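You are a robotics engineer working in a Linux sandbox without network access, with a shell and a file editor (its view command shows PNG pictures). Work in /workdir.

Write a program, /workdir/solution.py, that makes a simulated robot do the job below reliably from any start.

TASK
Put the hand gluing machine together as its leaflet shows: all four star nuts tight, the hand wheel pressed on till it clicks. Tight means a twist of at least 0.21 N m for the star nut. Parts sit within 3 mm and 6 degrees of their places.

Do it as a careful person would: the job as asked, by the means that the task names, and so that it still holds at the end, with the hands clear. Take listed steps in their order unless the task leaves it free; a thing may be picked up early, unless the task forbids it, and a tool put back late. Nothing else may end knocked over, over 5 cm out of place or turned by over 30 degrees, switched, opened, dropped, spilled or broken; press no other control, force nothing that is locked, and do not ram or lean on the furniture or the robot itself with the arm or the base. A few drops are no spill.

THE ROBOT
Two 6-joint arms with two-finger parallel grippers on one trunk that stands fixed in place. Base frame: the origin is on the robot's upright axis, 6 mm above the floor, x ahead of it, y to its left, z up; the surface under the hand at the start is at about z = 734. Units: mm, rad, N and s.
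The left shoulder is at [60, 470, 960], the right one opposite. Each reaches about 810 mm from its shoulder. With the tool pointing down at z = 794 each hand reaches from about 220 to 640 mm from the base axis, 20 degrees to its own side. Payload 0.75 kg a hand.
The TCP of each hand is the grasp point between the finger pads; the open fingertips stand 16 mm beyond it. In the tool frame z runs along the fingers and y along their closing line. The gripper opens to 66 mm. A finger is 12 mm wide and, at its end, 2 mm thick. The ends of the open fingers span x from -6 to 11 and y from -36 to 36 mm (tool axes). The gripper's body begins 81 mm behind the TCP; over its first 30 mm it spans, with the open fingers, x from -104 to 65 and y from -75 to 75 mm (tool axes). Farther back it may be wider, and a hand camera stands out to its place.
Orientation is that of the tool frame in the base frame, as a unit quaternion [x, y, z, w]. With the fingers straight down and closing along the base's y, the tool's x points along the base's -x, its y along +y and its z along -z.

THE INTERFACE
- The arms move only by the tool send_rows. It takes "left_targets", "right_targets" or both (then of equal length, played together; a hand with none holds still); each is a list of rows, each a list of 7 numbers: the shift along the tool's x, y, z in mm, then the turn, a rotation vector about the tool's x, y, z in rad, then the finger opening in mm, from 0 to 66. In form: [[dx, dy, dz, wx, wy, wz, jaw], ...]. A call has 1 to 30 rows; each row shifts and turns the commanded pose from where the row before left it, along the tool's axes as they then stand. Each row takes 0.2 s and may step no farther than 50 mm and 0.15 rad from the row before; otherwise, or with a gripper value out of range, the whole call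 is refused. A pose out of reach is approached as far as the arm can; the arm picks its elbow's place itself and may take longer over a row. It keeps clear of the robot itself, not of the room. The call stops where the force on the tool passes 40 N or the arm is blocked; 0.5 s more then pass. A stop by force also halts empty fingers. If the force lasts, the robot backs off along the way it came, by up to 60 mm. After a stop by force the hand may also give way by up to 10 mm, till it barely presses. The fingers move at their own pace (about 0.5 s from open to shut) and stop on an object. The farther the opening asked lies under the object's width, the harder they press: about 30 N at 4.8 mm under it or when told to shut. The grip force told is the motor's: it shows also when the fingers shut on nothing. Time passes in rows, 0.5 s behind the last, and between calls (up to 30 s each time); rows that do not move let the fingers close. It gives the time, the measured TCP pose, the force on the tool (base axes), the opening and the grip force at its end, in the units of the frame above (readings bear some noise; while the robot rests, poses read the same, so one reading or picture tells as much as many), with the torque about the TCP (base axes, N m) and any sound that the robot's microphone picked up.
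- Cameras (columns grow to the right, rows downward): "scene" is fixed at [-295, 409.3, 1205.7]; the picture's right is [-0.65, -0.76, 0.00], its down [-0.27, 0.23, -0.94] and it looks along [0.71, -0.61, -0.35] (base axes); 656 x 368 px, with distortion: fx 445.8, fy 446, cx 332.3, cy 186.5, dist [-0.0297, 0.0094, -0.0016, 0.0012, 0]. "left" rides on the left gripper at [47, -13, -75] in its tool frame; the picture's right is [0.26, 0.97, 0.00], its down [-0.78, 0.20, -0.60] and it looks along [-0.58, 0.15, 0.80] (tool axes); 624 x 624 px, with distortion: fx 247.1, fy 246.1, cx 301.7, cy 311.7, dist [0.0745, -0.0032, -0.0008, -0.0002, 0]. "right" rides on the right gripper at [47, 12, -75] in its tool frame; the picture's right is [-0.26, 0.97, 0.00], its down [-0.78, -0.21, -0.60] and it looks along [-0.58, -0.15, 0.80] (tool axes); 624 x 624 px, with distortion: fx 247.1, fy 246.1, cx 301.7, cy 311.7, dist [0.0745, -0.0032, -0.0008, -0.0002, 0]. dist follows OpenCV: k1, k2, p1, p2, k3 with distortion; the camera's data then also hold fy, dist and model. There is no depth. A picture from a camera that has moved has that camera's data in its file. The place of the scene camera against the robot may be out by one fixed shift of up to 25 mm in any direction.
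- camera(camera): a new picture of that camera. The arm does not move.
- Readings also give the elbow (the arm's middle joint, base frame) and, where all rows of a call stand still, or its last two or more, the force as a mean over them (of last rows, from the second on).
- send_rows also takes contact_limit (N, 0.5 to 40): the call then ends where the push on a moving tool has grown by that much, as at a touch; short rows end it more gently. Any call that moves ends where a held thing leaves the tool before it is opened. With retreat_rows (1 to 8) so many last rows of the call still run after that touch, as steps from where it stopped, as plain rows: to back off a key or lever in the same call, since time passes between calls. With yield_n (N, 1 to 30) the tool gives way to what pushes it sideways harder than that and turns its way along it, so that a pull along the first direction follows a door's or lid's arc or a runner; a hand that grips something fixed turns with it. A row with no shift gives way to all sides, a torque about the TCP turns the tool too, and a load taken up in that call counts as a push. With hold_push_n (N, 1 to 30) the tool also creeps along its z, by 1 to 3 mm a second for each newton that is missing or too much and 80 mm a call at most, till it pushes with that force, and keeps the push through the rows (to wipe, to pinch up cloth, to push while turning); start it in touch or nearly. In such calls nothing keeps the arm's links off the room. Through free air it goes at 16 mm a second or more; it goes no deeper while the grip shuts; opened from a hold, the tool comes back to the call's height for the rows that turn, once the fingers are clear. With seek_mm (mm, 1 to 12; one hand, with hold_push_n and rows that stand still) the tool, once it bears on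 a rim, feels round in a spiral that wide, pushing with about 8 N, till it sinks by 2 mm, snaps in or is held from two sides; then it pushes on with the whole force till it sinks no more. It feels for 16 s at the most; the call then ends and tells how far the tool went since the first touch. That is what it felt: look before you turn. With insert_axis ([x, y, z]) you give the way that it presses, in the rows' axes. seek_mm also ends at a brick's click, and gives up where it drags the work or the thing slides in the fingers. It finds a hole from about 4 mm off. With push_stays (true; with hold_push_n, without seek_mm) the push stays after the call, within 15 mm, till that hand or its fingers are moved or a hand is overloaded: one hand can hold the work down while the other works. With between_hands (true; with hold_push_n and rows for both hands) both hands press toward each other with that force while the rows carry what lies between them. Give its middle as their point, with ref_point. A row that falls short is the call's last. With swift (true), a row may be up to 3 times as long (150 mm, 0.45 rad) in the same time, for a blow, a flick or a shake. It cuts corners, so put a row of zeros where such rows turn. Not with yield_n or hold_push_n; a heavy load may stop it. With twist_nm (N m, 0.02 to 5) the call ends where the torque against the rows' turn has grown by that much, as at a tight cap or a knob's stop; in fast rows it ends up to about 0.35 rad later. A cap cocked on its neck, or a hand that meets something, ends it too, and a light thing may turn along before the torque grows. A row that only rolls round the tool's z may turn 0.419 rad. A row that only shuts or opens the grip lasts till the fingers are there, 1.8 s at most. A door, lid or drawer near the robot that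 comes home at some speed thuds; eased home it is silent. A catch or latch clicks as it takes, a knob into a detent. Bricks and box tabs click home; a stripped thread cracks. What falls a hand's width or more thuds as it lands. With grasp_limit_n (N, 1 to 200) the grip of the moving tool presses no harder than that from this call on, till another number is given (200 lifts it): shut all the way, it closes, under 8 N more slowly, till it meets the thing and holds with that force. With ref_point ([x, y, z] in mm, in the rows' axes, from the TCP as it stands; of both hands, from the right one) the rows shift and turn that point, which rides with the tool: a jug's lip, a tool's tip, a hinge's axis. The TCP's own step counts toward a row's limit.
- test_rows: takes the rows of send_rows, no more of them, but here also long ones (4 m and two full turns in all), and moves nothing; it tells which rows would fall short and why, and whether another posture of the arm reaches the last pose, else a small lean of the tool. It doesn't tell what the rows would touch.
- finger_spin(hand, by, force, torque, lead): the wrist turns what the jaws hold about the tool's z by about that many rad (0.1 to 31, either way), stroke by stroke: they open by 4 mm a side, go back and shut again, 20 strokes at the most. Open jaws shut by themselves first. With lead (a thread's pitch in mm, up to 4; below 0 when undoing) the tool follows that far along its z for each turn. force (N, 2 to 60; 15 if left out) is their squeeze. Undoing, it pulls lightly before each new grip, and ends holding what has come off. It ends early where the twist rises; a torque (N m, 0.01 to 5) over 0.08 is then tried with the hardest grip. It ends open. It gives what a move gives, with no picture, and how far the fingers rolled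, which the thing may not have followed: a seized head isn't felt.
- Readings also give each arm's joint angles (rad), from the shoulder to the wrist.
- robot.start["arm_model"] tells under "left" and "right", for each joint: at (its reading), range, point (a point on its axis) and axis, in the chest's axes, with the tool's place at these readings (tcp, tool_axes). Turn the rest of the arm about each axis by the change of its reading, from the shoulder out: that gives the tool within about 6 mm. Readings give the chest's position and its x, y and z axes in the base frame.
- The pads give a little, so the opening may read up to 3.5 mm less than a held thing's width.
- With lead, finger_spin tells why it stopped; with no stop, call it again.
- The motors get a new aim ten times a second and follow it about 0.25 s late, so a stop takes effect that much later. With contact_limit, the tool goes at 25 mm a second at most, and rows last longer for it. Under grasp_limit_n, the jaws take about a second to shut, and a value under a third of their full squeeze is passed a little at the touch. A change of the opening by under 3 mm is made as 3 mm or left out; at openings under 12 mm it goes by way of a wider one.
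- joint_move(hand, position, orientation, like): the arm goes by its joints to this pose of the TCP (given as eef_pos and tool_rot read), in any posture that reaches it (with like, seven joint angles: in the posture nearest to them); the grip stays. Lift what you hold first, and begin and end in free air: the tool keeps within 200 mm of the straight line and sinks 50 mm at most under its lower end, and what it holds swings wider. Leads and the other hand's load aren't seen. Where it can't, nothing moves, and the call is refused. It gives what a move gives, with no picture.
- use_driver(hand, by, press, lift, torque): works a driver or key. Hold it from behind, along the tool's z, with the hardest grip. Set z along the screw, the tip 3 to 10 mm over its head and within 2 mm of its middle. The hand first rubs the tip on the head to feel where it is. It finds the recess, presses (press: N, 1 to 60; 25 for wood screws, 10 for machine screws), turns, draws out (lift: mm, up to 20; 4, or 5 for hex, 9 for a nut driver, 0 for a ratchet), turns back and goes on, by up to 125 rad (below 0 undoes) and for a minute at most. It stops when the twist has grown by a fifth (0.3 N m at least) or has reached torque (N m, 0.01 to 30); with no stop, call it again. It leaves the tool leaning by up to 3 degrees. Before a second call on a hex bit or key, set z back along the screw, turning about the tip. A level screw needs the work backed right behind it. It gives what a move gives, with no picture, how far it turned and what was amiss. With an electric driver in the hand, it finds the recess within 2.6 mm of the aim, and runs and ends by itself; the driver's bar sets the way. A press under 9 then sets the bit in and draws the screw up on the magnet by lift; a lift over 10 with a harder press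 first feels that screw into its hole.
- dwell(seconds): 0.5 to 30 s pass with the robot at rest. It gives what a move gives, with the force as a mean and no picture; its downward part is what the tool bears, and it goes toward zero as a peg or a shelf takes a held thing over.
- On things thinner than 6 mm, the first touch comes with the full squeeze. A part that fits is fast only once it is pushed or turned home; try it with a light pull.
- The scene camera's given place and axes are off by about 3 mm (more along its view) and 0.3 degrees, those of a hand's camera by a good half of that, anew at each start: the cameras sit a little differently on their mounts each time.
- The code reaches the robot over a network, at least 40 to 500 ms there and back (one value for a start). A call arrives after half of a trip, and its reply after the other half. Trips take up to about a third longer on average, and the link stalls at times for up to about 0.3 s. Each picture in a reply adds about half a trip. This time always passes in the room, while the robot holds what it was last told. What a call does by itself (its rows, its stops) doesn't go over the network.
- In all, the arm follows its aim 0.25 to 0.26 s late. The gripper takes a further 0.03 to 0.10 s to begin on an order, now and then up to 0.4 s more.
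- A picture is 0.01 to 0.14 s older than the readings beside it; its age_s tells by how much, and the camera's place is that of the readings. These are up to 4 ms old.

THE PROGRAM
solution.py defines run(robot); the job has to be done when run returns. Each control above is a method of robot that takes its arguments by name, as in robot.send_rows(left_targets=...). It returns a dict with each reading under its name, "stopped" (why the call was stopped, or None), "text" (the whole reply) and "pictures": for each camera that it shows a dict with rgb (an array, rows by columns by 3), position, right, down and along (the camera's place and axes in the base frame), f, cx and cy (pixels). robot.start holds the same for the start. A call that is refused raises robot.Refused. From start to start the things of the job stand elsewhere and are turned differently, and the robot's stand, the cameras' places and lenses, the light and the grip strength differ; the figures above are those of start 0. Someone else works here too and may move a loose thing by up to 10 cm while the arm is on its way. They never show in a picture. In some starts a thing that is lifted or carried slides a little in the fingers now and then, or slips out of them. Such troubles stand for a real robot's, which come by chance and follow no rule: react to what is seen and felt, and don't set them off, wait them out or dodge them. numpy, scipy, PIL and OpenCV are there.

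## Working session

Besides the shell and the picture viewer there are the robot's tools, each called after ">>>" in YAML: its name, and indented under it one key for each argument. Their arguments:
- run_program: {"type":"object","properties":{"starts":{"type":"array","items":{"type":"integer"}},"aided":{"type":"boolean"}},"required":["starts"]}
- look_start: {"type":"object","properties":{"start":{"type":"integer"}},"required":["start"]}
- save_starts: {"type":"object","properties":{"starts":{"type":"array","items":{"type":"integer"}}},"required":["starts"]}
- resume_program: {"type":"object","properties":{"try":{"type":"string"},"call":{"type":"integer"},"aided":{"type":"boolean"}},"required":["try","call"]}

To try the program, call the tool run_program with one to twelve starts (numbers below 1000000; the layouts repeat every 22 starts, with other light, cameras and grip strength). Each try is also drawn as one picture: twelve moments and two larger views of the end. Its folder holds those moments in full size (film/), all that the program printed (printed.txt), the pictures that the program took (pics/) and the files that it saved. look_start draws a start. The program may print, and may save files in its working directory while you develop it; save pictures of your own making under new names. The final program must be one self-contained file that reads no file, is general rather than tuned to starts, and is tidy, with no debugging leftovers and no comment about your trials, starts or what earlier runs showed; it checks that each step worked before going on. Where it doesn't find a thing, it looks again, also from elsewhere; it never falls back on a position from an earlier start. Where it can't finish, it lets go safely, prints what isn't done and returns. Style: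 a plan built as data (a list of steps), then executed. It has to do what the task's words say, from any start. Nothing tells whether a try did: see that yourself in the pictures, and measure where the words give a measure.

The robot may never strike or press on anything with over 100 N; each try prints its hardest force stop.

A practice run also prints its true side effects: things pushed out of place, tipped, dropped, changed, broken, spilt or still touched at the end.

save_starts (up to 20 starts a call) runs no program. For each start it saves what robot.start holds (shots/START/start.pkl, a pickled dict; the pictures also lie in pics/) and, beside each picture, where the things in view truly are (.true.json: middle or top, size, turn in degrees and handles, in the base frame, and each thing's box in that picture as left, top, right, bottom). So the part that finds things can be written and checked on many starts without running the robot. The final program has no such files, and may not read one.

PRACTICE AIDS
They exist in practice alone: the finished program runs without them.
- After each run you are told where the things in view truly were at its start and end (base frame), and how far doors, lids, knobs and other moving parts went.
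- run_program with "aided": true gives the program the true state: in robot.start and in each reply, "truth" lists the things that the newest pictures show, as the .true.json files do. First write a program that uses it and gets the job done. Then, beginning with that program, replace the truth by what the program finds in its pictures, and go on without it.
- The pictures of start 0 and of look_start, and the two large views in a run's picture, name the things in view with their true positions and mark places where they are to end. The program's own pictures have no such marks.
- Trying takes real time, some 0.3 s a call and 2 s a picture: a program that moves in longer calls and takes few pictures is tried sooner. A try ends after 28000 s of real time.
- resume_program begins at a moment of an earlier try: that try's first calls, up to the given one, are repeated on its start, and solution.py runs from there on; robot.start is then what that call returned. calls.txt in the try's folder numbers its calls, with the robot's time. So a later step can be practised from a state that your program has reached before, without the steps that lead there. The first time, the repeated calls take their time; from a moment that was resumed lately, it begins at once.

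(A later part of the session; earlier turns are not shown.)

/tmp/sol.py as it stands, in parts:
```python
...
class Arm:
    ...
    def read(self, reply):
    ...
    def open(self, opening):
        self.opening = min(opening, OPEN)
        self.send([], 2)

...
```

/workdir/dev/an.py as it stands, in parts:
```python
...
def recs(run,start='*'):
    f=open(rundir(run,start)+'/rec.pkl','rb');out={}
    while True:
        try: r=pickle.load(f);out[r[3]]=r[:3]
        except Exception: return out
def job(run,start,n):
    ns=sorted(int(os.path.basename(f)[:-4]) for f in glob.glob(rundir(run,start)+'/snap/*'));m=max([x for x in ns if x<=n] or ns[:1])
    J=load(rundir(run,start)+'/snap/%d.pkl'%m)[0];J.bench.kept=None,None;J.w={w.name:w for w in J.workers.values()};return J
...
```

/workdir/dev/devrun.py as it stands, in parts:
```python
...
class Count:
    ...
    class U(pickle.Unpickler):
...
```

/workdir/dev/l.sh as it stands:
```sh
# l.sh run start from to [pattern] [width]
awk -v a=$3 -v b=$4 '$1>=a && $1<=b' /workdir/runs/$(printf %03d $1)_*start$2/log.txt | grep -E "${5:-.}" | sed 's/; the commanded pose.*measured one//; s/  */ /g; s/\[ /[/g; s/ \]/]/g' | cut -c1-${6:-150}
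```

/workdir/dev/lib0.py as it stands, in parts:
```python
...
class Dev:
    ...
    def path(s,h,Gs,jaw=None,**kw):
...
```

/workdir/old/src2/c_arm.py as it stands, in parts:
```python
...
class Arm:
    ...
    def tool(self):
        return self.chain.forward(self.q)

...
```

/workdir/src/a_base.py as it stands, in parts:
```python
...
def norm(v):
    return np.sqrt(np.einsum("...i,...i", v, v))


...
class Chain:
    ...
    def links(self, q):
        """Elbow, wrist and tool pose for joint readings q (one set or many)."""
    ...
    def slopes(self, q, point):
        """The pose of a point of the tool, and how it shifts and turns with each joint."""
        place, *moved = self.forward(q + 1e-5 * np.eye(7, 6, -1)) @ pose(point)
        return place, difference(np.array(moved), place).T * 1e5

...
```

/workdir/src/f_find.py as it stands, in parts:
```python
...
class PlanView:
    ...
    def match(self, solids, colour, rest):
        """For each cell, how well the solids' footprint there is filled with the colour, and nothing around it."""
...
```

```bash
cd /workdir/dev && bash l.sh 23 1 200 260 . 200;  bash l.sh 23 1 527 560 . 200; grep -E "^ *(21[2-9]|22[0-4])" ../runs/023_start1/calls.txt | cut -c1-200
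```

```text
 200 frame [-0.6 -0.1 0.7 -0.2 0.1 0.1] 0.77
 200 SEAT trough [-0.4 -1.3 -0.7 0.7 0.1 0.5] 0.77
 200 SNAP
 200 MOVE steel roller in the lower blocks right cost 7.9 drop 6 [0. -6.2 -13.4 -122. 122. 10.7] t 356.5
 201 > 19 [-0.5 -1.8 1.3 6.1 0.5 -3.6] F [1.8 1.5 -0.8] w 50.4 
 202 > 9 [1.2 1.4 -3.5 -7.2 6.9 -11.] F [3.1 0.8 2.1] w 50.4 
 203 measure steel roller [0.3 0.2 0.2 -0. 0.3 0.] 0.75
 204 > 4 [-0.7 1.9 -0.9 -2.4 6.7 6.5] F [0.6 0.8 2.2] w 50.4 
 205 measure steel roller [-0. -0.1 0.2 -0.1 0. 0.] 0.74
 205 settle [0.8 -2. 1.1 0.4 -6.4 -6.7]
 206 > 1 [-0.3 0.4 -0.7 -0.3 -1. 4.1] F [4.2 1.4 2.3] w 50.4 
 206 settle [0.2 -0.4 1.8 -0. -6. -6.2]
 207 > 5 [0.2 -0.6 0.9 7.7 -2.3 -1.] F [2.7 1.7 2.] w 50.4 
 207 settle [-0.2 0.6 -1. -7.5 2.5 1.3]
 208 > 1 [0.1 -1.4 -0.8 0.5 0.9 -0.6] F [0.8 -0.4 2.1] w 50.4 
 208 settle [-0.1 1.5 0.8 -4.3 3.3 0.6]
 209 > 1 [0.3 1.5 -0.3 -4.1 -2.8 -1.4] F [-11.4 -5.5 1.3] w 50.4 
 209 settle [-0.2 -1.4 0.3 0.5 7.5 1.3]
 210 > 1 [0.3 1.5 0. -0.1 -4.9 0.3] F [-4.5 -1. 1.4] w 50.4 
 211 gripped 39.4 40 [-0.2 1.5 0.4 0. -0.4 -0.1]
 212 > 6 [-7.9 -3.8 -32.3 -21.2 42.8 9.3] F [13.4 6.1 -10.6] w 39.4 
 213 in hand [0.5 -0.3 0.3 0.1 -1.3 -0.1] 0.68 
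 214 STOP stopped in row 5 (right hand): the arm was blocked [2.7, 1.9, -2.2] 39.4 [616.8 -202.5 811.]
 214 TROUBLE the right arm was stopped: stopped in row 5 (right hand): the arm was blocked
 215 > 1 [2.4 -1.4 -6.9 0.1 -16.7 -3.6] F [1.4 0.1 -4.8] w 39.4 ['stops so far: 1']
 216 > 5 [1. -2.8 -24.1 -11.1 4.8 -3.7] F [7.2 3.1 -11.8] w 39.4 ['stops so far: 1']
 217 in hand [0.4 0.2 -0.4 0. 0.1 -0.] 0.71 
 219 STOP stopped in row 6 (right hand): the arm was blocked [6.3, 2.1, -3.0] 39.4 [608. -213.7 826.7]
 219 TROUBLE the right arm was stopped: stopped in row 6 (right hand): the arm was blocked
 220 > 1 [1.9 0.6 -6.9 6.2 -13.9 -3.3] F [21.1 8.7 -7.4] w 39.4 ['stops so far: 2']
 221 > 5 [1.8 -0.6 -22.8 2.4 2.9 -0.7] F [19.9 9.2 -11.1] w 39.4 ['stops so far: 2']
 222 in hand [0.6 -0. -0.3 0. -0.1 -0.] 0.77 
 224 STOP stopped in row 5 (right hand): the force on the tool passed its limit at 40 N (the readings are from after the stop) [-2.5, -0.9, -4.1] 39.4 [597.2 -221.3 823.7]
 224 TROUBLE the right arm was stopped: stopped in row 5 (right hand): the force on the tool passed its limit at 40 N (the readings are from after the stop)
 225 > 1 [1.6 0.8 -11.7 6.6 -17.3 -0.5] F [16.5 6.8 -9.1] w 39.4 ['stops so far: 3, the hardest at 40 N']
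 226 STOP stopped in row 5 (right hand): the arm was blocked [4.8, 1.4, -2.6] 39.4 [596.1 -223. 805.5]
 226 TROUBLE the right arm was stopped: stopped in row 5 (right hand): the arm was blocked
 227 > 1 [4.5 1.8 -2.9 9.7 -25.6 -4.9] F [15.6 6.4 -8.9] w 39.4 ['stops so far: 4, the hardest at 40 N']
 228 > 5 [-3.7 -1.2 -30. -6.2 20.2 -7.8] F [12.3 4.7 -12.2] w 39.4 ['stops so far: 4, the hardest at 40 N']
 229 in hand [-0.3 0. 0.7 -0. -5. -0.1] 0.70 
 231 STOP stopped in row 6 (right hand): the arm was blocked [1.0, 0.2, -5.4] 39.4 [578.9 -230. 827.1]
 231 TROUBLE the right arm was stopped: stopped in row 6 (right hand): the arm was blocked
 232 > 1 [7. 2.6 7.3 16.1 -29.4 6.4] F [-1.6 -0.1 -8.1] w 39.4 ['stops so far: 5, the hardest at 40 N']
 233 > 5 [10.7 3.1 8.3 21.4 -35.8 7.6] F [-0.9 -1.1 -9.1] w 39.4 ['stops so far: 5, the hardest at 40 N']
 234 in hand [-0.3 0. 0.3 -0. -0.1 0.] 0.73 
 236 STOP stopped in row 5 (right hand): the force on the tool passed its limit at 40 N (the readings are from after the stop) [-11.0, -4.6, -6.2] 39.4 [570.4 -232.5 859.]
 236 TROUBLE the right arm was stopped: stopped in row 5 (right hand): the force on the tool passed its limit at 40 N (the readings are from after the stop)
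 237 > 1 [-1.6 -1.1 -9.3 0.2 0.7 -3.5] F [18.5 7.8 -7.6] w 39.4 ['stops so far: 6, the hardest at 40 N']
 238 STOP stopped in row 5 (right hand): the arm was blocked [4.5, 2.2, -2.9] 39.4 [562.9 -236.6 837.7]
 238 TROUBLE the right arm was stopped: stopped in row 5 (right hand): the arm was blocked
 239 > 1 [-0.2 -0. 3.3 3.3 -7.1 -4.5] F [16.5 5.3 -6.3] w 39.4 ['stops so far: 7, the hardest at 40 N']
 240 > 5 [-1.5 -0.8 -3.6 -1.3 2.8 -3.9] F [-1.6 -0.4 -9.5] w 39.4 ['stops so far: 7, the hardest at 40 N']
 241 in hand [0.3 -0.1 -0.1 0. -0.2 0.] 0.69 
 244 > 27 [-2. -0.9 -9. -23.6 8.5 -1.6] F [5.6 7.7 -4.6] w 39.4 ['stops so far: 7, the hardest at 40 N']
 245 > 7 [-2.5 -3.4 -0.7 4.5 -6.3 5.1] F [0.5 2.4 -2.3] w 39.4 ['stops so far: 7, the hardest at 40 N']
 246 in hand [-0. 0. -0.1 -0. -0. 0.] 0.80 
 247 > 4 [-1.6 -0.9 -1.3 -2.2 3.1 -0.9] F [-4.8 -5.8 -2.7] w 39.4 ['stops so far: 7, the hardest at 40 N']
 247 settle [1.6 0.9 1.3 2.2 -3.2 0.9]
 248 > 1 [0.3 0.1 -2. -0.3 1.9 -2.8] F [-4.8 -5.9 -2.9] w 39.4 ['stops so far: 7, the hardest at 40 N']
 248 settle [-0.3 -0. 2.1 -0.2 -2. 3.4]
 249 > 1 [1.6 1.4 -2. 2.8 -4.2 1.] F [-5. -6.7 -3.5] w 39.4 ['stops so far: 7, the hardest at 40 N']
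 249 settle [-1.8 -1.6 2.2 1.7 -0.9 -1.2]
 250 > 1 [-0.3 0. -2. 2.5 0.5 0.4] F [-5.2 -7.3 -3.3] w 39.4 ['stops so far: 7, the hardest at 40 N']
 250 settle [0. -0.4 2.5 9.8 -11.9 -2.7]
 251 > 1 [-0.1 0.2 -2.1 2.9 -3. 1.5] F [-5.2 -7.3 -3.8] w 39.4 ['stops so far: 7, the hardest at 40 N']
 251 settle [-0.3 -0.5 2.5 12. -12.4 -4.5]
 252 > 1 [-0.4 -0.5 -1.9 -4.3 1. 5.1] F [-4.4 -7. -3.7] w 39.4 ['stops so far: 7, the hardest at 40 N']
 252 settle [0.1 0.1 2.4 21.6 -18.3 -8.9]
 253 > 1 [0.2 -1.3 -3.3 -3.5 4.8 -2.1] F [5.8 7.5 -7.7] w 39.4 ['stops so far: 7, the hardest at 40 N']
 254 > 4 [2.5 1.4 2.1 4.7 -3.9 -2.8] F [5.1 5.8 -3.2] w 39.4 ['stops so far: 7, the hardest at 40 N']
 255 > 1 [1.7 2.3 2.1 5.7 -6.8 1.8] F [-1.7 -2.4 -7.] w 39.4 ['stops so far: 7, the hardest at 40 N']
 257 > 6 [3.7 4.6 1.9 12.3 -9.3 7.1] F [-1.5 -1.7 -3.] w 53.4 ['stops so far: 7, the hardest at 40 N']
 258 measure steel roller [1.5 0. 1.2 -0. -0. -0.1] 0.73
 258 SNAP
 258 MOVE steel roller in the lower blocks right cost 4.1 drop 6 [0. 6.2 -13.4 122. 122. -10.7] t 443.6
 259 > 26 [-0.7 -1.1 2.1 -2.8 0.2 -10.5] F [4.4 6.9 -1.2] w 50.4 ['stops so far: 7, the hardest at 40 N']
 260 > 3 [-0.9 0.3 1.2 8.6 1.2 -4.] F [1.2 1.3 1.2] w 50.4 ['stops so far: 7, the hardest at 40 N']
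 527 frame [0.1 -0.2 -0.5 -0.2 0. -0.1] 0.76
 527 SEAT rubber spring [-0.4 -0.3 2.1 1.1 -0.6 -0.] 0.87
 527 SNAP
 529 > 26 [2.3 -1.1 7.9 4.2 -0.1 7.6] F [4.1 0.3 2.2] w 26.4 ['stops so far: 7, the hardest at 40 N']
 529 MOVE rubber spring None left cost 26.3 drop 0 rough [9.3 2.6 25.8 58.9 -31.8 139.6] t 787.6
 530 > 15 [-2.7 -0.6 0.5 13.2 11.3 8.7] F [-10.6 6.5 -2.2] w 52.8 ['stops so far: 7, the hardest at 40 N']
 531 > 11 [-2. -1.6 1.2 -9. -7.2 -5.1] F [-2.4 2.1 1.8] w 52.8 ['stops so far: 7, the hardest at 40 N']
 532 measure rubber spring [0.3 0. -0.6 -0.3 -0.1 0.3] 0.88
 533 > 4 [-2.6 -0. -2.2 6.9 4.4 -2.1] F [-9.5 4. 3.6] w 52.8 ['stops so far: 7, the hardest at 40 N']
 534 measure rubber spring [0.1 -0.1 -0. -0.4 -0.1 0.2] 0.84
 534 settle [2.7 -0. 2.2 -13.1 -6.8 5.8]
 535 > 1 [-0.3 -0.8 -0.7 -0. 1.5 -4.2] F [-9.3 4.2 2.8] w 52.8 ['stops so far: 7, the hardest at 40 N']
 535 settle [0.4 0.8 1.1 -2.1 -3.5 1.5]
 536 > 4 [1. -0.9 0.7 -0.7 -2.2 0.3] F [-2.8 1.7 2.2] w 52.8 ['stops so far: 7, the hardest at 40 N']
 536 settle [-1.1 0.9 -0.7 0.9 2.1 -0.2]
 537 > 1 [2.2 -0.6 1.2 -6. -13.3 3.1] F [-0.1 0.4 0.5] w 52.8 ['stops so far: 7, the hardest at 40 N']
 537 settle [-2.4 0.6 -1.2 2.4 10.7 0.4]
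 538 > 1 [-0.3 0.5 -0.1 0.1 7.8 3.8] F [-6.6 2.6 2.8] w 52.8 ['stops so far: 7, the hardest at 40 N']
 538 settle [0.3 -0.4 -0. -2.7 -9. 1.4]
 539 gripped 36.4 42.0 [0.3 -0. -0.3 0.3 0.3 -0.3]
 540 > 6 [-0.8 3.4 -3.9 9.4 7.9 1.8] F [3.3 -0.9 -3.7] w 11.4 ['stops so far: 7, the hardest at 40 N']
 541 in hand [-13.6 4.2 -4.3 -9.6 -3.9 12.7] 0.44 WIDE 0.16
 542 TROUBLE the rubber spring has slipped out of the fingers
 543 > 1 [-0.8 -0.8 0.6 -1.5 7. 1.8] F [-2.9 1.5 -2.3] w 0.0 ['stops so far: 7, the hardest at 40 N']
 545 > 5 [0.6 -1.2 -0.5 -4.3 -4.5 0.8] F [8.1 -4.5 -4.3] w 11.0 ['stops so far: 7, the hardest at 40 N']
 546 > 11 [0.1 -0.9 1.3 -2.7 5.7 -3.3] F [4.6 -1.6 -3.] w 11.0 ['stops so far: 7, the hardest at 40 N']
 549 > 11 [0.2 1.8 -0.4 -1.3 -2.6 -0.1] F [6.2 -1.9 -3.3] w 65.6 ['stops so far: 7, the hardest at 40 N']
 551 > 12 [0.3 -0.3 2.6 1.9 -2. 2.7] F [-2.9 2.1 1.] w 65.6 ['stops so far: 7, the hardest at 40 N']
 553 > 15 [0.2 -0.9 2.4 -4.4 1.9 -2.6] F [4.7 -8.6 2.7] w 65.6 ['stops so far: 7, the hardest at 40 N']
 554 > 13 [-1.7 1.1 1.4 -2.3 -6.9 -2.1] F [1. -1.6 2.4] w 65.6 ['stops so far: 7, the hardest at 40 N']
 557 > 29 [2.3 -1.3 -4.6 11.3 2.4 5.1] F [-12.2 4.7 -3.] w 65.6 ['stops so far: 7, the hardest at 40 N']
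 558 > 6 [-1.2 1.3 0.2 -5.5 -0.2 4.3] F [2.7 -0.2 2.8] w 65.6 ['stops so far: 7, the hardest at 40 N']
 559 SEARCH rubber spring [581.5 49.8 782.7] [593.5 50.3 749.7] [0.3 0.1 -10.] 0.86 0.62
 559 SNAP
 559 TROUBLE no way was found to move the part
 560 > 1 [0. 0. 0. 0. 0. 0.] F [2.7 -1.1 2.2] w 65.6 ['stops so far: 7, the hardest at 40 N']
212 376.4 s send_rows
213 376.5 s camera
214 378.9 s send_rows
215 380.3 s send_rows
216 382.0 s send_rows
217 382.1 s camera
218 384.0 s joint_move
219 385.7 s send_rows
220 387.1 s send_rows
221 388.8 s send_rows
222 388.9 s camera
223 390.8 s joint_move
224 392.3 s send_rows
```

View /workdir/runs/023_start1/film.png

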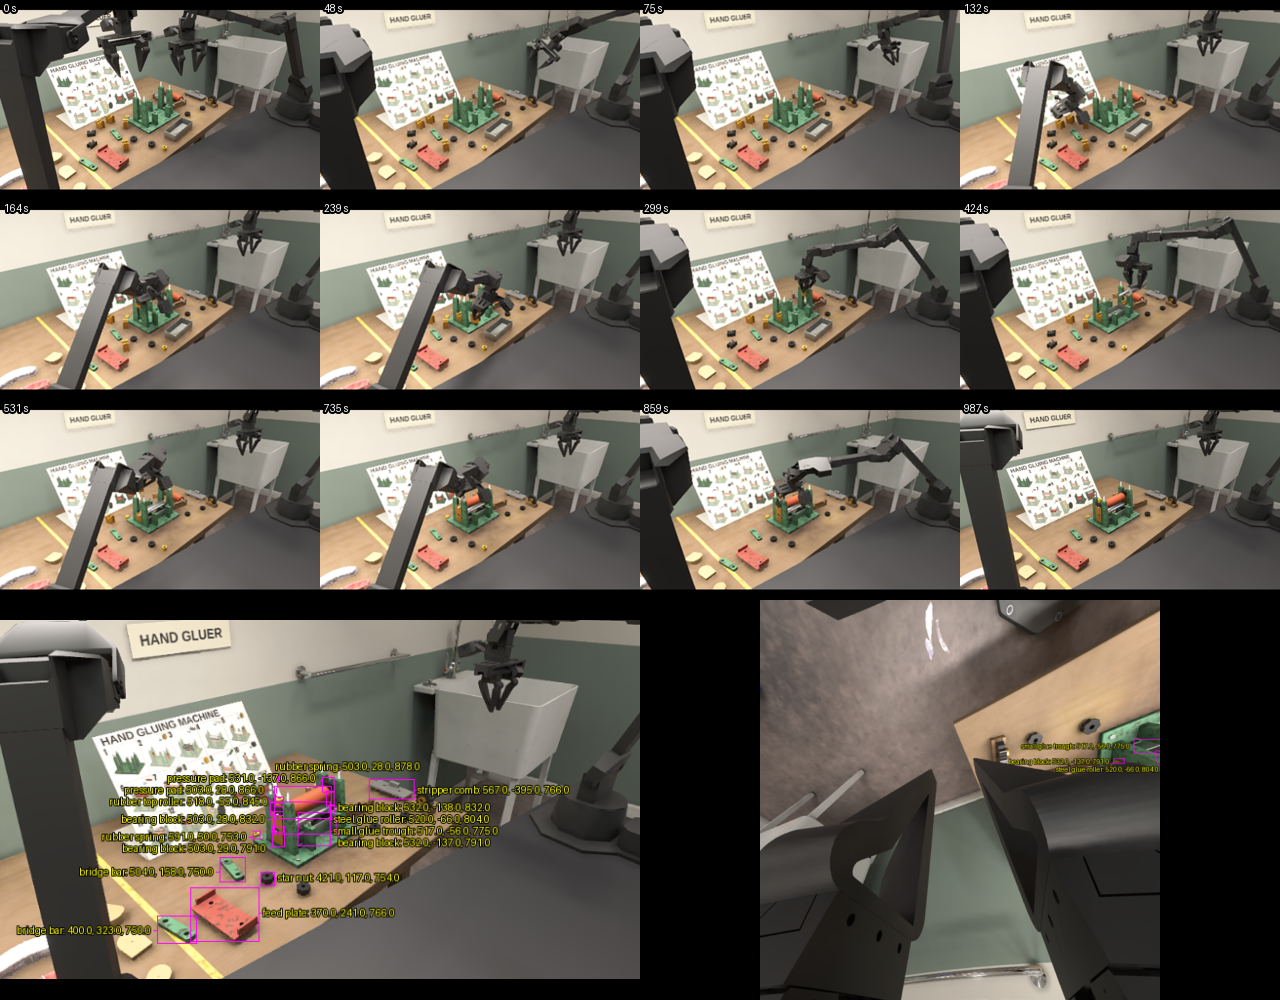

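```bash
cd /workdir/dev && cat > /tmp/x.py <<'E'
from an import *
R=recs(23,1);J=job(23,1,200);w=J.w['right']
np.set_printoptions(precision=3)
print(w.chain.range.T, w.chain.offset)
for n in list(range(209,247))+list(range(266,275)):
    nm,kw,r=R[n]
    if nm=='camera':continue
    w.read(r);el,wr,t=w.nominal.links(w.angles)
    _,sl=w.nominal.slopes(w.angles,np.zeros(3))
    tau=sl[:3].T@np.array(r['right_force'])/1000+sl[3:].T@np.array(r['right_wrist_torque'])
    print(n,nm[:5],w.angles,tau.round(1),'%.0f %.0f'%(norm((t[:3,3]-w.nominal.shoulder)[:2]),norm((wr-w.nominal.shoulder)[:2])),r['stopped'] and r['stopped'][30:50])
E
cp /tmp/x.py x.py; OMP_NUM_THREADS=1 python x.py
```

```text
Traceback (most recent call last):
  File "/workdir/dev/x.py", line 2, in <module>
    R=recs(23,1);J=job(23,1,200);w=J.w['right']
                   ~~~^^^^^^^^^^
  File "/workdir/dev/an.py", line 10, in job
    J=load(rundir(run,start)+'/snap/%d.pkl'%m)[0];J.bench.kept=None,None;J.w={w.name:w for w in J.workers.values()};return J
      ~~~~^^^^^^^^^^^^^^^^^^^^^^^^^^^^^^^^^^^^
  File "/workdir/dev/devrun.py", line 32, in load
    o=U(open(path,'rb')).load()
AttributeError: Can't get attribute 'Refused' on <module '__main__' from '/workdir/dev/x.py'>
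```

```bash
cd /workdir/dev && python - <<'E'
s=open('devrun.py').read()
s=s.replace("""    o=U(open""","""        def find_class(s,m,n):return (robot.Refused if robot else Trouble) if n=='Refused' else super().find_class(m,n)
    o=U(open""")
open('devrun.py','w').write(s)
E
OMP_NUM_THREADS=1 python x.py
```

```text
[[-3.054 -1.815  0.035 -3.054 -1.833 -3.054]
 [ 3.054  1.222  3.107  3.054  2.199  3.054]] [-0.003  0.001  0.004  0.021 -0.031 -0.018]
209 send_ [0.409 1.049 0.805 0.161 1.053 0.398] [-0.   1.3  2.9 -0.1  2.2  0. ] 625 578 None
210 send_ [0.409 1.049 0.803 0.161 1.055 0.398] [ 0.7 -0.1  0.7  0.1  0.8 -0. ] 626 578 None
211 send_ [0.406 1.051 0.8   0.168 1.059 0.393] [ 0.2 -2.9 -2.1  0.2 -0.6 -0. ] 625 578 None
212 send_ [0.406 1.048 0.79  0.161 1.121 0.397] [-0.1  3.5 -1.  -0.2 -2.9 -0.2] 617 579 None
214 send_ [0.402 1.051 0.685 0.15  1.268 0.429] [ 0.3  1.   0.1  0.  -0.4  0. ] 614 586  the arm was blocked
215 send_ [0.4   1.051 0.712 0.145 1.227 0.426] [-0.3  2.8  1.3 -0.2 -0.1 -0. ] 616 584 None
216 send_ [0.398 1.052 0.687 0.134 1.258 0.436] [-0.2  5.9  1.7 -0.3 -1.4 -0. ] 615 586 None
218 joint [0.398 1.052 0.688 0.129 1.26  0.439] [-0.8  3.2 -1.8 -0.3 -3.8 -0. ] 615 586 None
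219 send_ [0.397 1.056 0.614 0.124 1.413 0.469] [-0.5  1.1 -0.4 -0.1 -1.2  0. ] 601 589  the arm was blocked
220 send_ [0.396 1.054 0.642 0.125 1.372 0.467] [-0.6  1.5 -2.9 -0.2 -4.3  0. ] 603 588 None
221 send_ [0.393 1.057 0.614 0.128 1.397 0.469] [-0.   3.8 -1.5 -0.1 -4.2 -0. ] 605 589 None
223 joint [0.393 1.056 0.614 0.124 1.401 0.475] [-0.6  1.6 -2.7 -0.1 -4.3 -0. ] 604 589 None
224 send_ [0.393 1.057 0.621 0.12  1.47  0.486] [ 0.1  2.8  1.9 -0.1  0.6  0. ] 588 589  the force on the to
225 send_ [0.393 1.054 0.666 0.121 1.41  0.479] [-0.4  2.8 -1.6 -0.2 -3.5 -0. ] 590 587 None
226 send_ [0.393 1.053 0.689 0.116 1.399 0.481] [-0.4  0.9 -0.4 -0.1 -0.9 -0. ] 587 586  the arm was blocked
227 send_ [0.393 1.052 0.702 0.116 1.36  0.482] [-0.4  2.8 -1.5 -0.2 -3.2 -0. ] 591 585 None
228 send_ [0.393 1.052 0.7   0.117 1.38  0.494] [-0.5  4.9  0.1 -0.3 -2.8 -0. ] 588 585 None
230 joint [0.393 1.053 0.696 0.11  1.388 0.494] [-0.5  5.5  1.6 -0.4 -1.4 -0. ] 587 585 None
231 send_ [0.393 1.059 0.607 0.113 1.586 0.524] [-0.2  2.9  1.2 -0.2 -0.3  0. ] 568 589  the arm was blocked
232 send_ [0.391 1.062 0.574 0.116 1.583 0.516] [ 0.4  4.9  2.7 -0.1  0.2 -0. ] 575 590 None
233 send_ [0.387 1.044 0.482 0.122 1.63  0.513] [-0.4  5.2  2.7 -0.4  0.   0. ] 587 589 None
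235 joint [0.388 1.03  0.533 0.12  1.599 0.516] [-0.5  1.3 -1.4 -0.2 -2.7  0. ] 584 588 None
236 send_ [0.394 1.029 0.562 0.115 1.696 0.562] [ 0.3  4.7  4.2 -0.1  2.2 -0. ] 559 588  the force on the to
237 send_ [0.393 1.016 0.618 0.115 1.653 0.56 ] [-0.4  2.2 -2.2 -0.1 -4.1  0.1] 557 586 None
238 send_ [0.393 1.012 0.667 0.112 1.634 0.563] [ 0.1  1.1 -0.2  0.  -0.9 -0. ] 551 584  the arm was blocked
239 send_ [0.393 0.997 0.686 0.113 1.623 0.566] [-1.1  1.6 -2.1 -0.5 -3.5 -0. ] 551 582 None
240 send_ [0.392 0.973 0.643 0.113 1.69  0.579] [ 0.1  5.2  2.7 -0.3 -0.2  0. ] 549 581 None
242 joint [0.393 0.97  0.661 0.11  1.679 0.585] [-0.5  2.3 -1.  -0.2 -2.6 -0. ] 548 581 None
243 send_ [ 0.729  0.623  1.036  0.118  1.534 -1.13 ] [-0.4  2.1 -1.  -0.2 -2.1 -0. ] 513 522 None
244 send_ [ 0.962  0.524  1.334  0.116  1.286 -2.3  ] [-0.3  2.  -1.2 -0.  -1.7  0. ] 490 489 None
245 send_ [ 0.959  0.635  1.49   0.142  0.991 -2.361] [ 0.4  1.   0.   0.1 -0.2  0. ] 488 481 None
266 send_ [ 1.006  0.672  1.551 -0.106  0.739  0.993] [-0.  -1.6 -1.4 -0.  -0.4  0. ] 508 472 None
267 send_ [ 1.006  0.672  1.565 -0.107  0.726  0.995] [-0.2 -1.6 -1.5 -0.1 -0.4  0. ] 505 469 None
268 send_ [ 1.006  0.672  1.566 -0.107  0.725  0.995] [-0.1 -1.7 -1.  -0.1 -0.1 -0. ] 505 469 None
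269 send_ [ 1.004  0.618  1.56  -0.092  0.803  0.98 ] [ 0.1  4.5  2.9  0.1  0.4 -0. ] 501 469 None
271 send_ [ 0.753  0.797  0.538 -0.019  1.526 -0.987] [0.4 4.9 4.8 0.2 3.  0. ] 603 548 None
272 send_ [ 0.75   0.815  0.744 -0.023  1.297 -0.998] [-0.   1.8 -1.1  0.1 -2.  -0. ] 616 559 None
274 send_ [ 0.75   0.832  0.724 -0.019  1.304 -0.999] [-0.5  5.6  5.7 -0.1  3.1 -0. ] 617 562 None
```

```bash
cd /workdir/dev && cat > x.py <<'E'
from an import *
import re
J=job(23,1,200)
np.set_printoptions(precision=3)
print(J.w['right'].chain.upper,J.w['right'].chain.fore,J.w['right'].chain.hand,J.w['right'].chain.crank)
out=[]
for d in sorted(glob.glob('/workdir/runs/02[0-3]_*')):
    run=int(os.path.basename(d)[:3]);st=d.split('start')[-1]
    if not os.path.exists(d+'/log.txt'):continue
    R=recs(run,st);L=open(d+'/log.txt').read().split('\n');kind=None
    for i,l in enumerate(L):
        m=re.match(r' *(\d+) MOVE (\w+ \w+).* (left|right) cost',l)
        if m:kind,arm=m[2],m[3]
        m=re.match(r' *(\d+) +gripped',l)
        if m and int(m[1])+1 in R:
            n=int(m[1]);w=J.w[arm];w.read(R[n][2]);q0=w.angles;z0=w.tool[2,3];e,wr,t=w.nominal.links(q0);s=w.nominal.shoulder
            w.read(R[n+1][2]);r=R[n+1][2]
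            _,sl=w.nominal.slopes(w.angles,np.zeros(3))
            tau=sl[:3].T@np.array(r[arm+'_force'])/1000+sl[3:].T@np.array(r[arm+'_wrist_torque'])
            re_,rw,rt=[norm((p-s)[:2]) for p in (e,wr,t[:3,3])]
            out.append(((12*re_+17.6*rw+4*rt)/1000,run,st,n,kind,re_,rw,rt,q0[1],w.angles[1]-q0[1],w.tool[2,3]-z0,tau[1]))
out.sort(reverse=True)
for o in out[:14]+[o for o in out if 'roller' in o[4]][:24]:print('%.1f %s %s %s %s e%.0f w%.0f t%.0f q%.2f dq%.3f dz%.0f tau%.1f'%o)
E
OMP_NUM_THREADS=1 python x.py; cat t16.py; sed -n 95,170p ../src/e_models.py
```

```text
305.86459422430704 299.9792492823462 199.7263628067161 0.19600974182683728
16.6 22 5 241 bearing block e299 w582 t695 q1.16 dq-0.053 dz25 tau2.3
16.6 22 4 256 bearing block e300 w579 t694 q1.18 dq-0.061 dz25 tau1.7
16.5 22 6 420 pressure pad e298 w593 t632 q1.15 dq-0.037 dz30 tau1.7
16.5 22 5 538 bridge bar e300 w570 t715 q1.18 dq-0.063 dz25 tau3.2
16.5 22 4 478 rubber spring e298 w589 t634 q1.15 dq-0.057 dz34 tau0.3
16.4 22 4 598 bridge bar e297 w577 t673 q1.14 dq-0.058 dz31 tau0.8
16.4 22 5 446 rubber spring e295 w578 t676 q1.11 dq-0.067 dz39 tau0.3
16.4 22 9 300 bearing block e296 w581 t659 q1.12 dq-0.052 dz26 tau3.4
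16.4 22 5 98 bearing block e295 w579 t668 q1.11 dq-0.049 dz27 tau3.4
16.4 22 9 588 bridge bar e300 w575 t664 q1.18 dq-0.064 dz26 tau1.0
16.4 21 2 504 bridge bar e300 w590 t596 q1.18 dq-0.068 dz31 tau0.3
16.4 21 0 169 bearing block e297 w586 t621 q1.13 dq-0.048 dz29 tau2.9
16.3 22 7 61 bearing block e295 w581 t643 q1.10 dq-0.055 dz34 tau3.2
16.3 23 1 539 rubber spring e299 w571 t667 q1.16 dq-0.075 dz31 tau1.8
16.2 23 1 211 steel roller e290 w578 t625 q1.05 dq-0.004 dz2 tau3.5
15.6 23 1 394 rubber roller e280 w561 t585 q0.96 dq-0.041 dz27 tau3.1
14.8 22 6 166 steel roller e265 w534 t566 q0.85 dq-0.028 dz20 tau5.1
14.7 22 6 354 rubber roller e264 w531 t532 q0.85 dq-0.045 dz27 tau3.3
13.4 22 10 499 rubber roller e241 w488 t494 q0.71 dq-0.055 dz29 tau3.1
13.3 22 7 181 steel roller e238 w477 t512 q0.70 dq-0.054 dz25 tau3.9
13.3 22 7 293 rubber roller e240 w481 t480 q0.71 dq-0.053 dz30 tau2.7
13.1 23 1 268 steel roller e233 w469 t505 q0.67 dq-0.054 dz26 tau4.5
13.1 23 11 227 rubber roller e236 w475 t473 q0.68 dq-0.056 dz28 tau3.1
13.0 22 4 303 rubber roller e235 w474 t471 q0.68 dq-0.053 dz27 tau3.4
12.8 22 4 175 steel roller e226 w459 t491 q0.64 dq-0.051 dz26 tau4.1
12.7 22 10 168 steel roller e225 w458 t497 q0.63 dq-0.047 dz25 tau4.6
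12.7 22 8 144 steel roller e229 w456 t487 q0.65 dq-0.050 dz23 tau4.1
12.7 22 8 272 rubber roller e231 w460 t457 q0.66 dq-0.056 dz28 tau2.8
12.3 23 11 141 steel roller e215 w444 t476 q0.58 dq-0.052 dz25 tau4.4
11.7 21 2 334 rubber roller e209 w424 t421 q0.56 dq-0.058 dz28 tau3.1
11.5 21 0 262 rubber roller e209 w419 t416 q0.56 dq-0.068 dz30 tau2.9
11.3 22 9 171 steel roller e200 w406 t444 q0.51 dq-0.059 dz25 tau3.8
11.3 22 9 351 rubber roller e201 w408 t415 q0.52 dq-0.072 dz30 tau3.0
11.1 22 5 295 rubber roller e197 w403 t399 q0.50 dq-0.067 dz30 tau3.2
11.0 21 2 214 steel roller e198 w396 t427 q0.51 dq-0.065 dz27 tau4.1
10.7 21 0 142 steel roller e193 w383 t418 q0.49 dq-0.065 dz25 tau3.4
10.7 22 5 158 steel roller e188 w387 t415 q0.46 dq-0.068 dz26 tau3.7
10.5 22 3 184 steel roller e184 w380 t398 q0.45 dq-0.073 dz28 tau3.5
# dry run of the planner on cached benches
from bench import *
from i_job import *
import i_job
for s in eval(sys.argv[1]):
    ch,P,B=bench(s);t0=time.time();out=[];J=Job.__new__(Job);J.workers={c:h for h,c in ch.items()};J.bench=B;J.rng=np.random.default_rng(0);J.failed=[]
    Q={c:c.inverse(parked(c))[0] for c in ch.values()};tr=0
    for i,st in enumerate(PLAN):
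        J.steps=PLAN[i:]
        if not B.loose(st.kind):continue
        nm=lambda k:k.name.split()[-1][:3];o=nm(st.kind)+':'
        for _ in range(8):
            m=J.choose(st);fin=m.step;k=m.thing.kind
            if not np.isfinite(m.cost):o+='X';break
            o+=('('+nm(k)+')')*(k is not st.kind)+'%.0f%s'%(m.cost,J.workers[m.chain][0])+('v%d'%m.drop if m.drop and k not in(BLOCK,PAD,NUT,WHEEL) else '')+'~'*m.grasp.rough;g=m.grasp.tools;w=m.grasp.widths;c=m.chain;t=time.time()
            if m.grasp.rough and len(sys.argv)>2:print('   rough',nm(k),'w',w,'hc %.1f'%m.grasp.handicaps,'line',g[:3,1],'z',g[:3,2],'mid',apply(inv(g),k.shape.middle),'room',B.terrain(m.thing).arm_clearance(c,c.inverse((m.origin@g)[None])[0],hand_points(min(w+11,66))))
            try:
                pts=hand_points(min(w+14,69));q=c.inverse(shifted(m.origin@g,40*Z))[0];route(c,B.terrain(),Q[c],q,pts)
                pts=np.vstack([hand_points(w+3),apply(inv(g),thinned(k.shape.cloud,8))]);q2=c.inverse(c.leaning(shifted(m.target@g,B.frame[:3,:3]@(np.array(st.way)*st.start+st.aside*X) if fin else 35*Z)))[0];route(c,B.terrain(m.thing),q,q2,pts);Q[c]=q2
            except Trouble:
                o+='!route';f=sys.exc_info()[2].tb_next.tb_frame.f_locals
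                if len(sys.argv)>2:print(k.name,f['start'],f['goal'],[[int(x[1]) for x in f['ladder'](f[k])] for k in('start','goal')],[f['margin'](f[k][None]) for k in('start','goal')],folded(c,np.array([f['start'],f['goal']])))
            tr+=time.time()-t;m.thing.pose=m.target
            if fin and st.drive:
                d=min((drives(c,B,m.thing,st) for c in ch.values()),key=COST);o+='/%.0f%s'%(d.cost,J.workers[d.chain][0])+'!'*int(d.cost>4.5)
            if fin:m.thing.fitted=True;break
            o+='>'
        if m.cost>4.5 or '>' in o or '!' in o:out.append(o)
    print(s,'%.0fs(%.0f)'%(time.time()-t0,tr),' '.join(out),flush=True)
                                 + mirrored(box(29.8, (67.3, 69.7), (0, 35.7)), "y") + [box(29, 69, (0, 2))]),
              GREY, pinches([X], 59.6, ys=FINELY, zs=[31]) + pinches([X], 2.6, [28.5], FINELY, (28, 30), 0.5)
              + pinches([Y], 2.6, (0, -10, 10), [68.5], [27], 6), folds=2)
COMB = Kind("stripper comb", 1, comb_shape(), GREY,
            pinches([X], 11, [14], (0, -8, 8), (12, 14.5)) + pinches([Y], 31.2, [14], zs=(12, 14.5), handicap=1),
            raised=12, holder=BATTENS)
RUBBER = Kind("rubber roller", 1, Shape(roller_solids(97.8)), RED, pinches([X], 40, ys=ASIDE),
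              folds=2, rolls=24, raised=27, holder=CRADLE)
PLATE = Kind("feed plate", 1, Shape([box((-23, 34), 63.9, (0, 4.1))] + mirrored(box((-23, 22), (59.4, 63.9), (4, 17.7)), "y"),
                                    [(np.array([0, y, 4.1]), Z, 4.3) for y in (-45, 45)]),
             RED, pinches([Y], 4.5, (0, -8, -16), [-61.6], [12]) + pinches([Y], 4.5, (0, -8, -16), [61.6], [12]),
             raised=12, holder=BATTENS)
STEEL = Kind("steel roller", 1, Shape(roller_solids(123.7) + [along_y([(-97, 4.9), (-99.7, 8), (-102.8, 8)])]),
             GREY, pinches([X], 40, ys=FINELY), rolls=24, raised=27, holder=CRADLE, proof=0.48)
BAR = Kind("bridge bar", 2, Shape([np.vstack([box(42.9, 7, (0, 9.6)), box(38.9, 11, (0, 9.6))])],
                                  [(np.array([x, 0, z]), way, 4.6) for x in (-29, 29) for z, way in ((0, -Z), (9.6, Z))]),
           GREEN, pinches([Y], 22, ASIDE, zs=(6.5, 8)), folds=2, rolls=2, proof=0.58)
SPRING = Kind("rubber spring", 2, Shape([turned([(0.5, 8.95), (15.3, 8.95)], sides=24)], [(0.8 * Z, -Z, 4.45), (15 * Z, Z, 4.45)]),
              YELLOW, pinches([X], 18, zs=(9, 12)), folds=24, rolls=2, grip=5)
BLOCK = Kind("bearing block", 4, block_shape(), YELLOW,
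             pinches([Y], 22.8, (0, -9, 9), zs=(23, 14)) + pinches([X], 35.4, ys=(0, -6, 6), zs=(22, 32), handicap=1),
             folds=2, proof=0.42)
WHEEL = Kind("hand wheel", 1, Shape([s[:, [0, 2, 1]] for s in lobes(12, 23.8, 27.7, -7, 7)] + [along_y([(0, 12), (15, 12)])],
                                    [(-7 * Y, -Y, 5.4), (15 * Y, Y, 5.4)]),
             GREY + YELLOW, pinches([X], 55.4), rolls=12, raised=34, holder=(box(34, 15, (-34, -15)),), proof=0.37)
PAD = Kind("pressure pad", 2, Shape([box(12.9, 8.1, (0, 17.6)), turned([(17, 4.1), (24, 4.1), (27, 2.6)], sides=12)]
                                    + mirrored(box(17.7, (7.65, 11.4), (0, 17.6)), "y")),
           GREY, pinches([Y], 22.8, (0, -9, 9), zs=(9, 13)) + pinches([X], 35.4, ys=(-8, 8), zs=[11], handicap=1),
           folds=2)
NUT = Kind("star nut", 4, Shape(lobes(7, 13, 14.9, 6.4, 18) + [turned([(0, 8.4), (7, 8.4)])], [(18 * Z, Z, 4.15)]),
           GREY, pinches([X], 29, zs=(10, 14)), folds=7, proof=0.55)
KINDS = [TROUGH, COMB, RUBBER, PLATE, STEEL, BAR, SPRING, BLOCK, WHEEL, PAD, NUT]


@dataclass
class Step:
    """One part to be fitted.  Places are in the axes of the machine's frame."""

    where: str
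    kind: Kind
    seat: tuple
    entry: float            # how far from its seat the part first meets what guides it
    start: float            # how far from its seat the straight way in begins
    drops: tuple            # how far from its seat the hand may let go; the first is best
    aside: float = 0        # its shift along x while it passes the rollers
    play: float = 2.6       # how far off its seat it may end along y
    shuts_in: bool = False  # from this step on the machine is in the way of parts behind it
    way: tuple = (0, 0, 1)  # the direction that it comes from
    drive: str = ""         # how it is driven home, if it does not slide there by itself

    @property
    def caught(self):
        """Within this distance of the seat the part is safely in its guide."""
        return max(self.drops[0] + 4, min(self.entry - 10, 62))


SIDES = (("left", 84), ("right", -84))
PLAN = [
    *[Step(f"low in the {side} slot", BLOCK, (0, y, 25.2), 117, 152, (0, 10, 20, 30, 40, 50, 60)) for side, y in SIDES],
    Step("between its locators", TROUGH, (0, 0, 11.4), 8, 88, (0, 4), play=1.4),
    Step("in the lower blocks", STEEL, (0, 0, 58.7), 13, 125, (0, 6)),
    *[Step(f"high in the {side} slot", BLOCK, (0, y, 66.2), 76, 111, (0, 7, 14, 20)) for side, y in SIDES],
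    Step("in the upper blocks", RUBBER, (0, 0, 99.7), 13, 84, (0, 6), shuts_in=True),
    *[Step(f"in the {side} slot", PAD, (0, y, 107), 35, 70, (0, 7, 14)) for side, y in SIDES],
    *[Step(f"on the {side} pad", SPRING, (0, y, 125), 9, 52, (0, 3)) for side, y in SIDES],
    *[Step(f"on the {side} studs", BAR, (0, y, 142), 24.5, 40, (0, 6)) for side, y in SIDES],
    *[Step(f"tight on the {end} {side} stud", NUT, (x, y, 152), 14.5, 34, (8.6,), drive="screw")
      for side, y in SIDES for end, x in (("rear", 29), ("front", -29))],
    Step("on the rear pins", COMB, (54, 0, 72), 12, 65, (0, 4, 7, 10, 13, 16, 19, 22, 25), aside=5),
    Step("on the front pins", PLATE, (-54, 0, 72), 12, 65, (0, 4, 7), aside=-5),
    Step("clicked onto the shaft", WHEEL, (0, -117, 58.7), 22, 35, (4,), way=(0, -1, 0), drive="press"),
]
```

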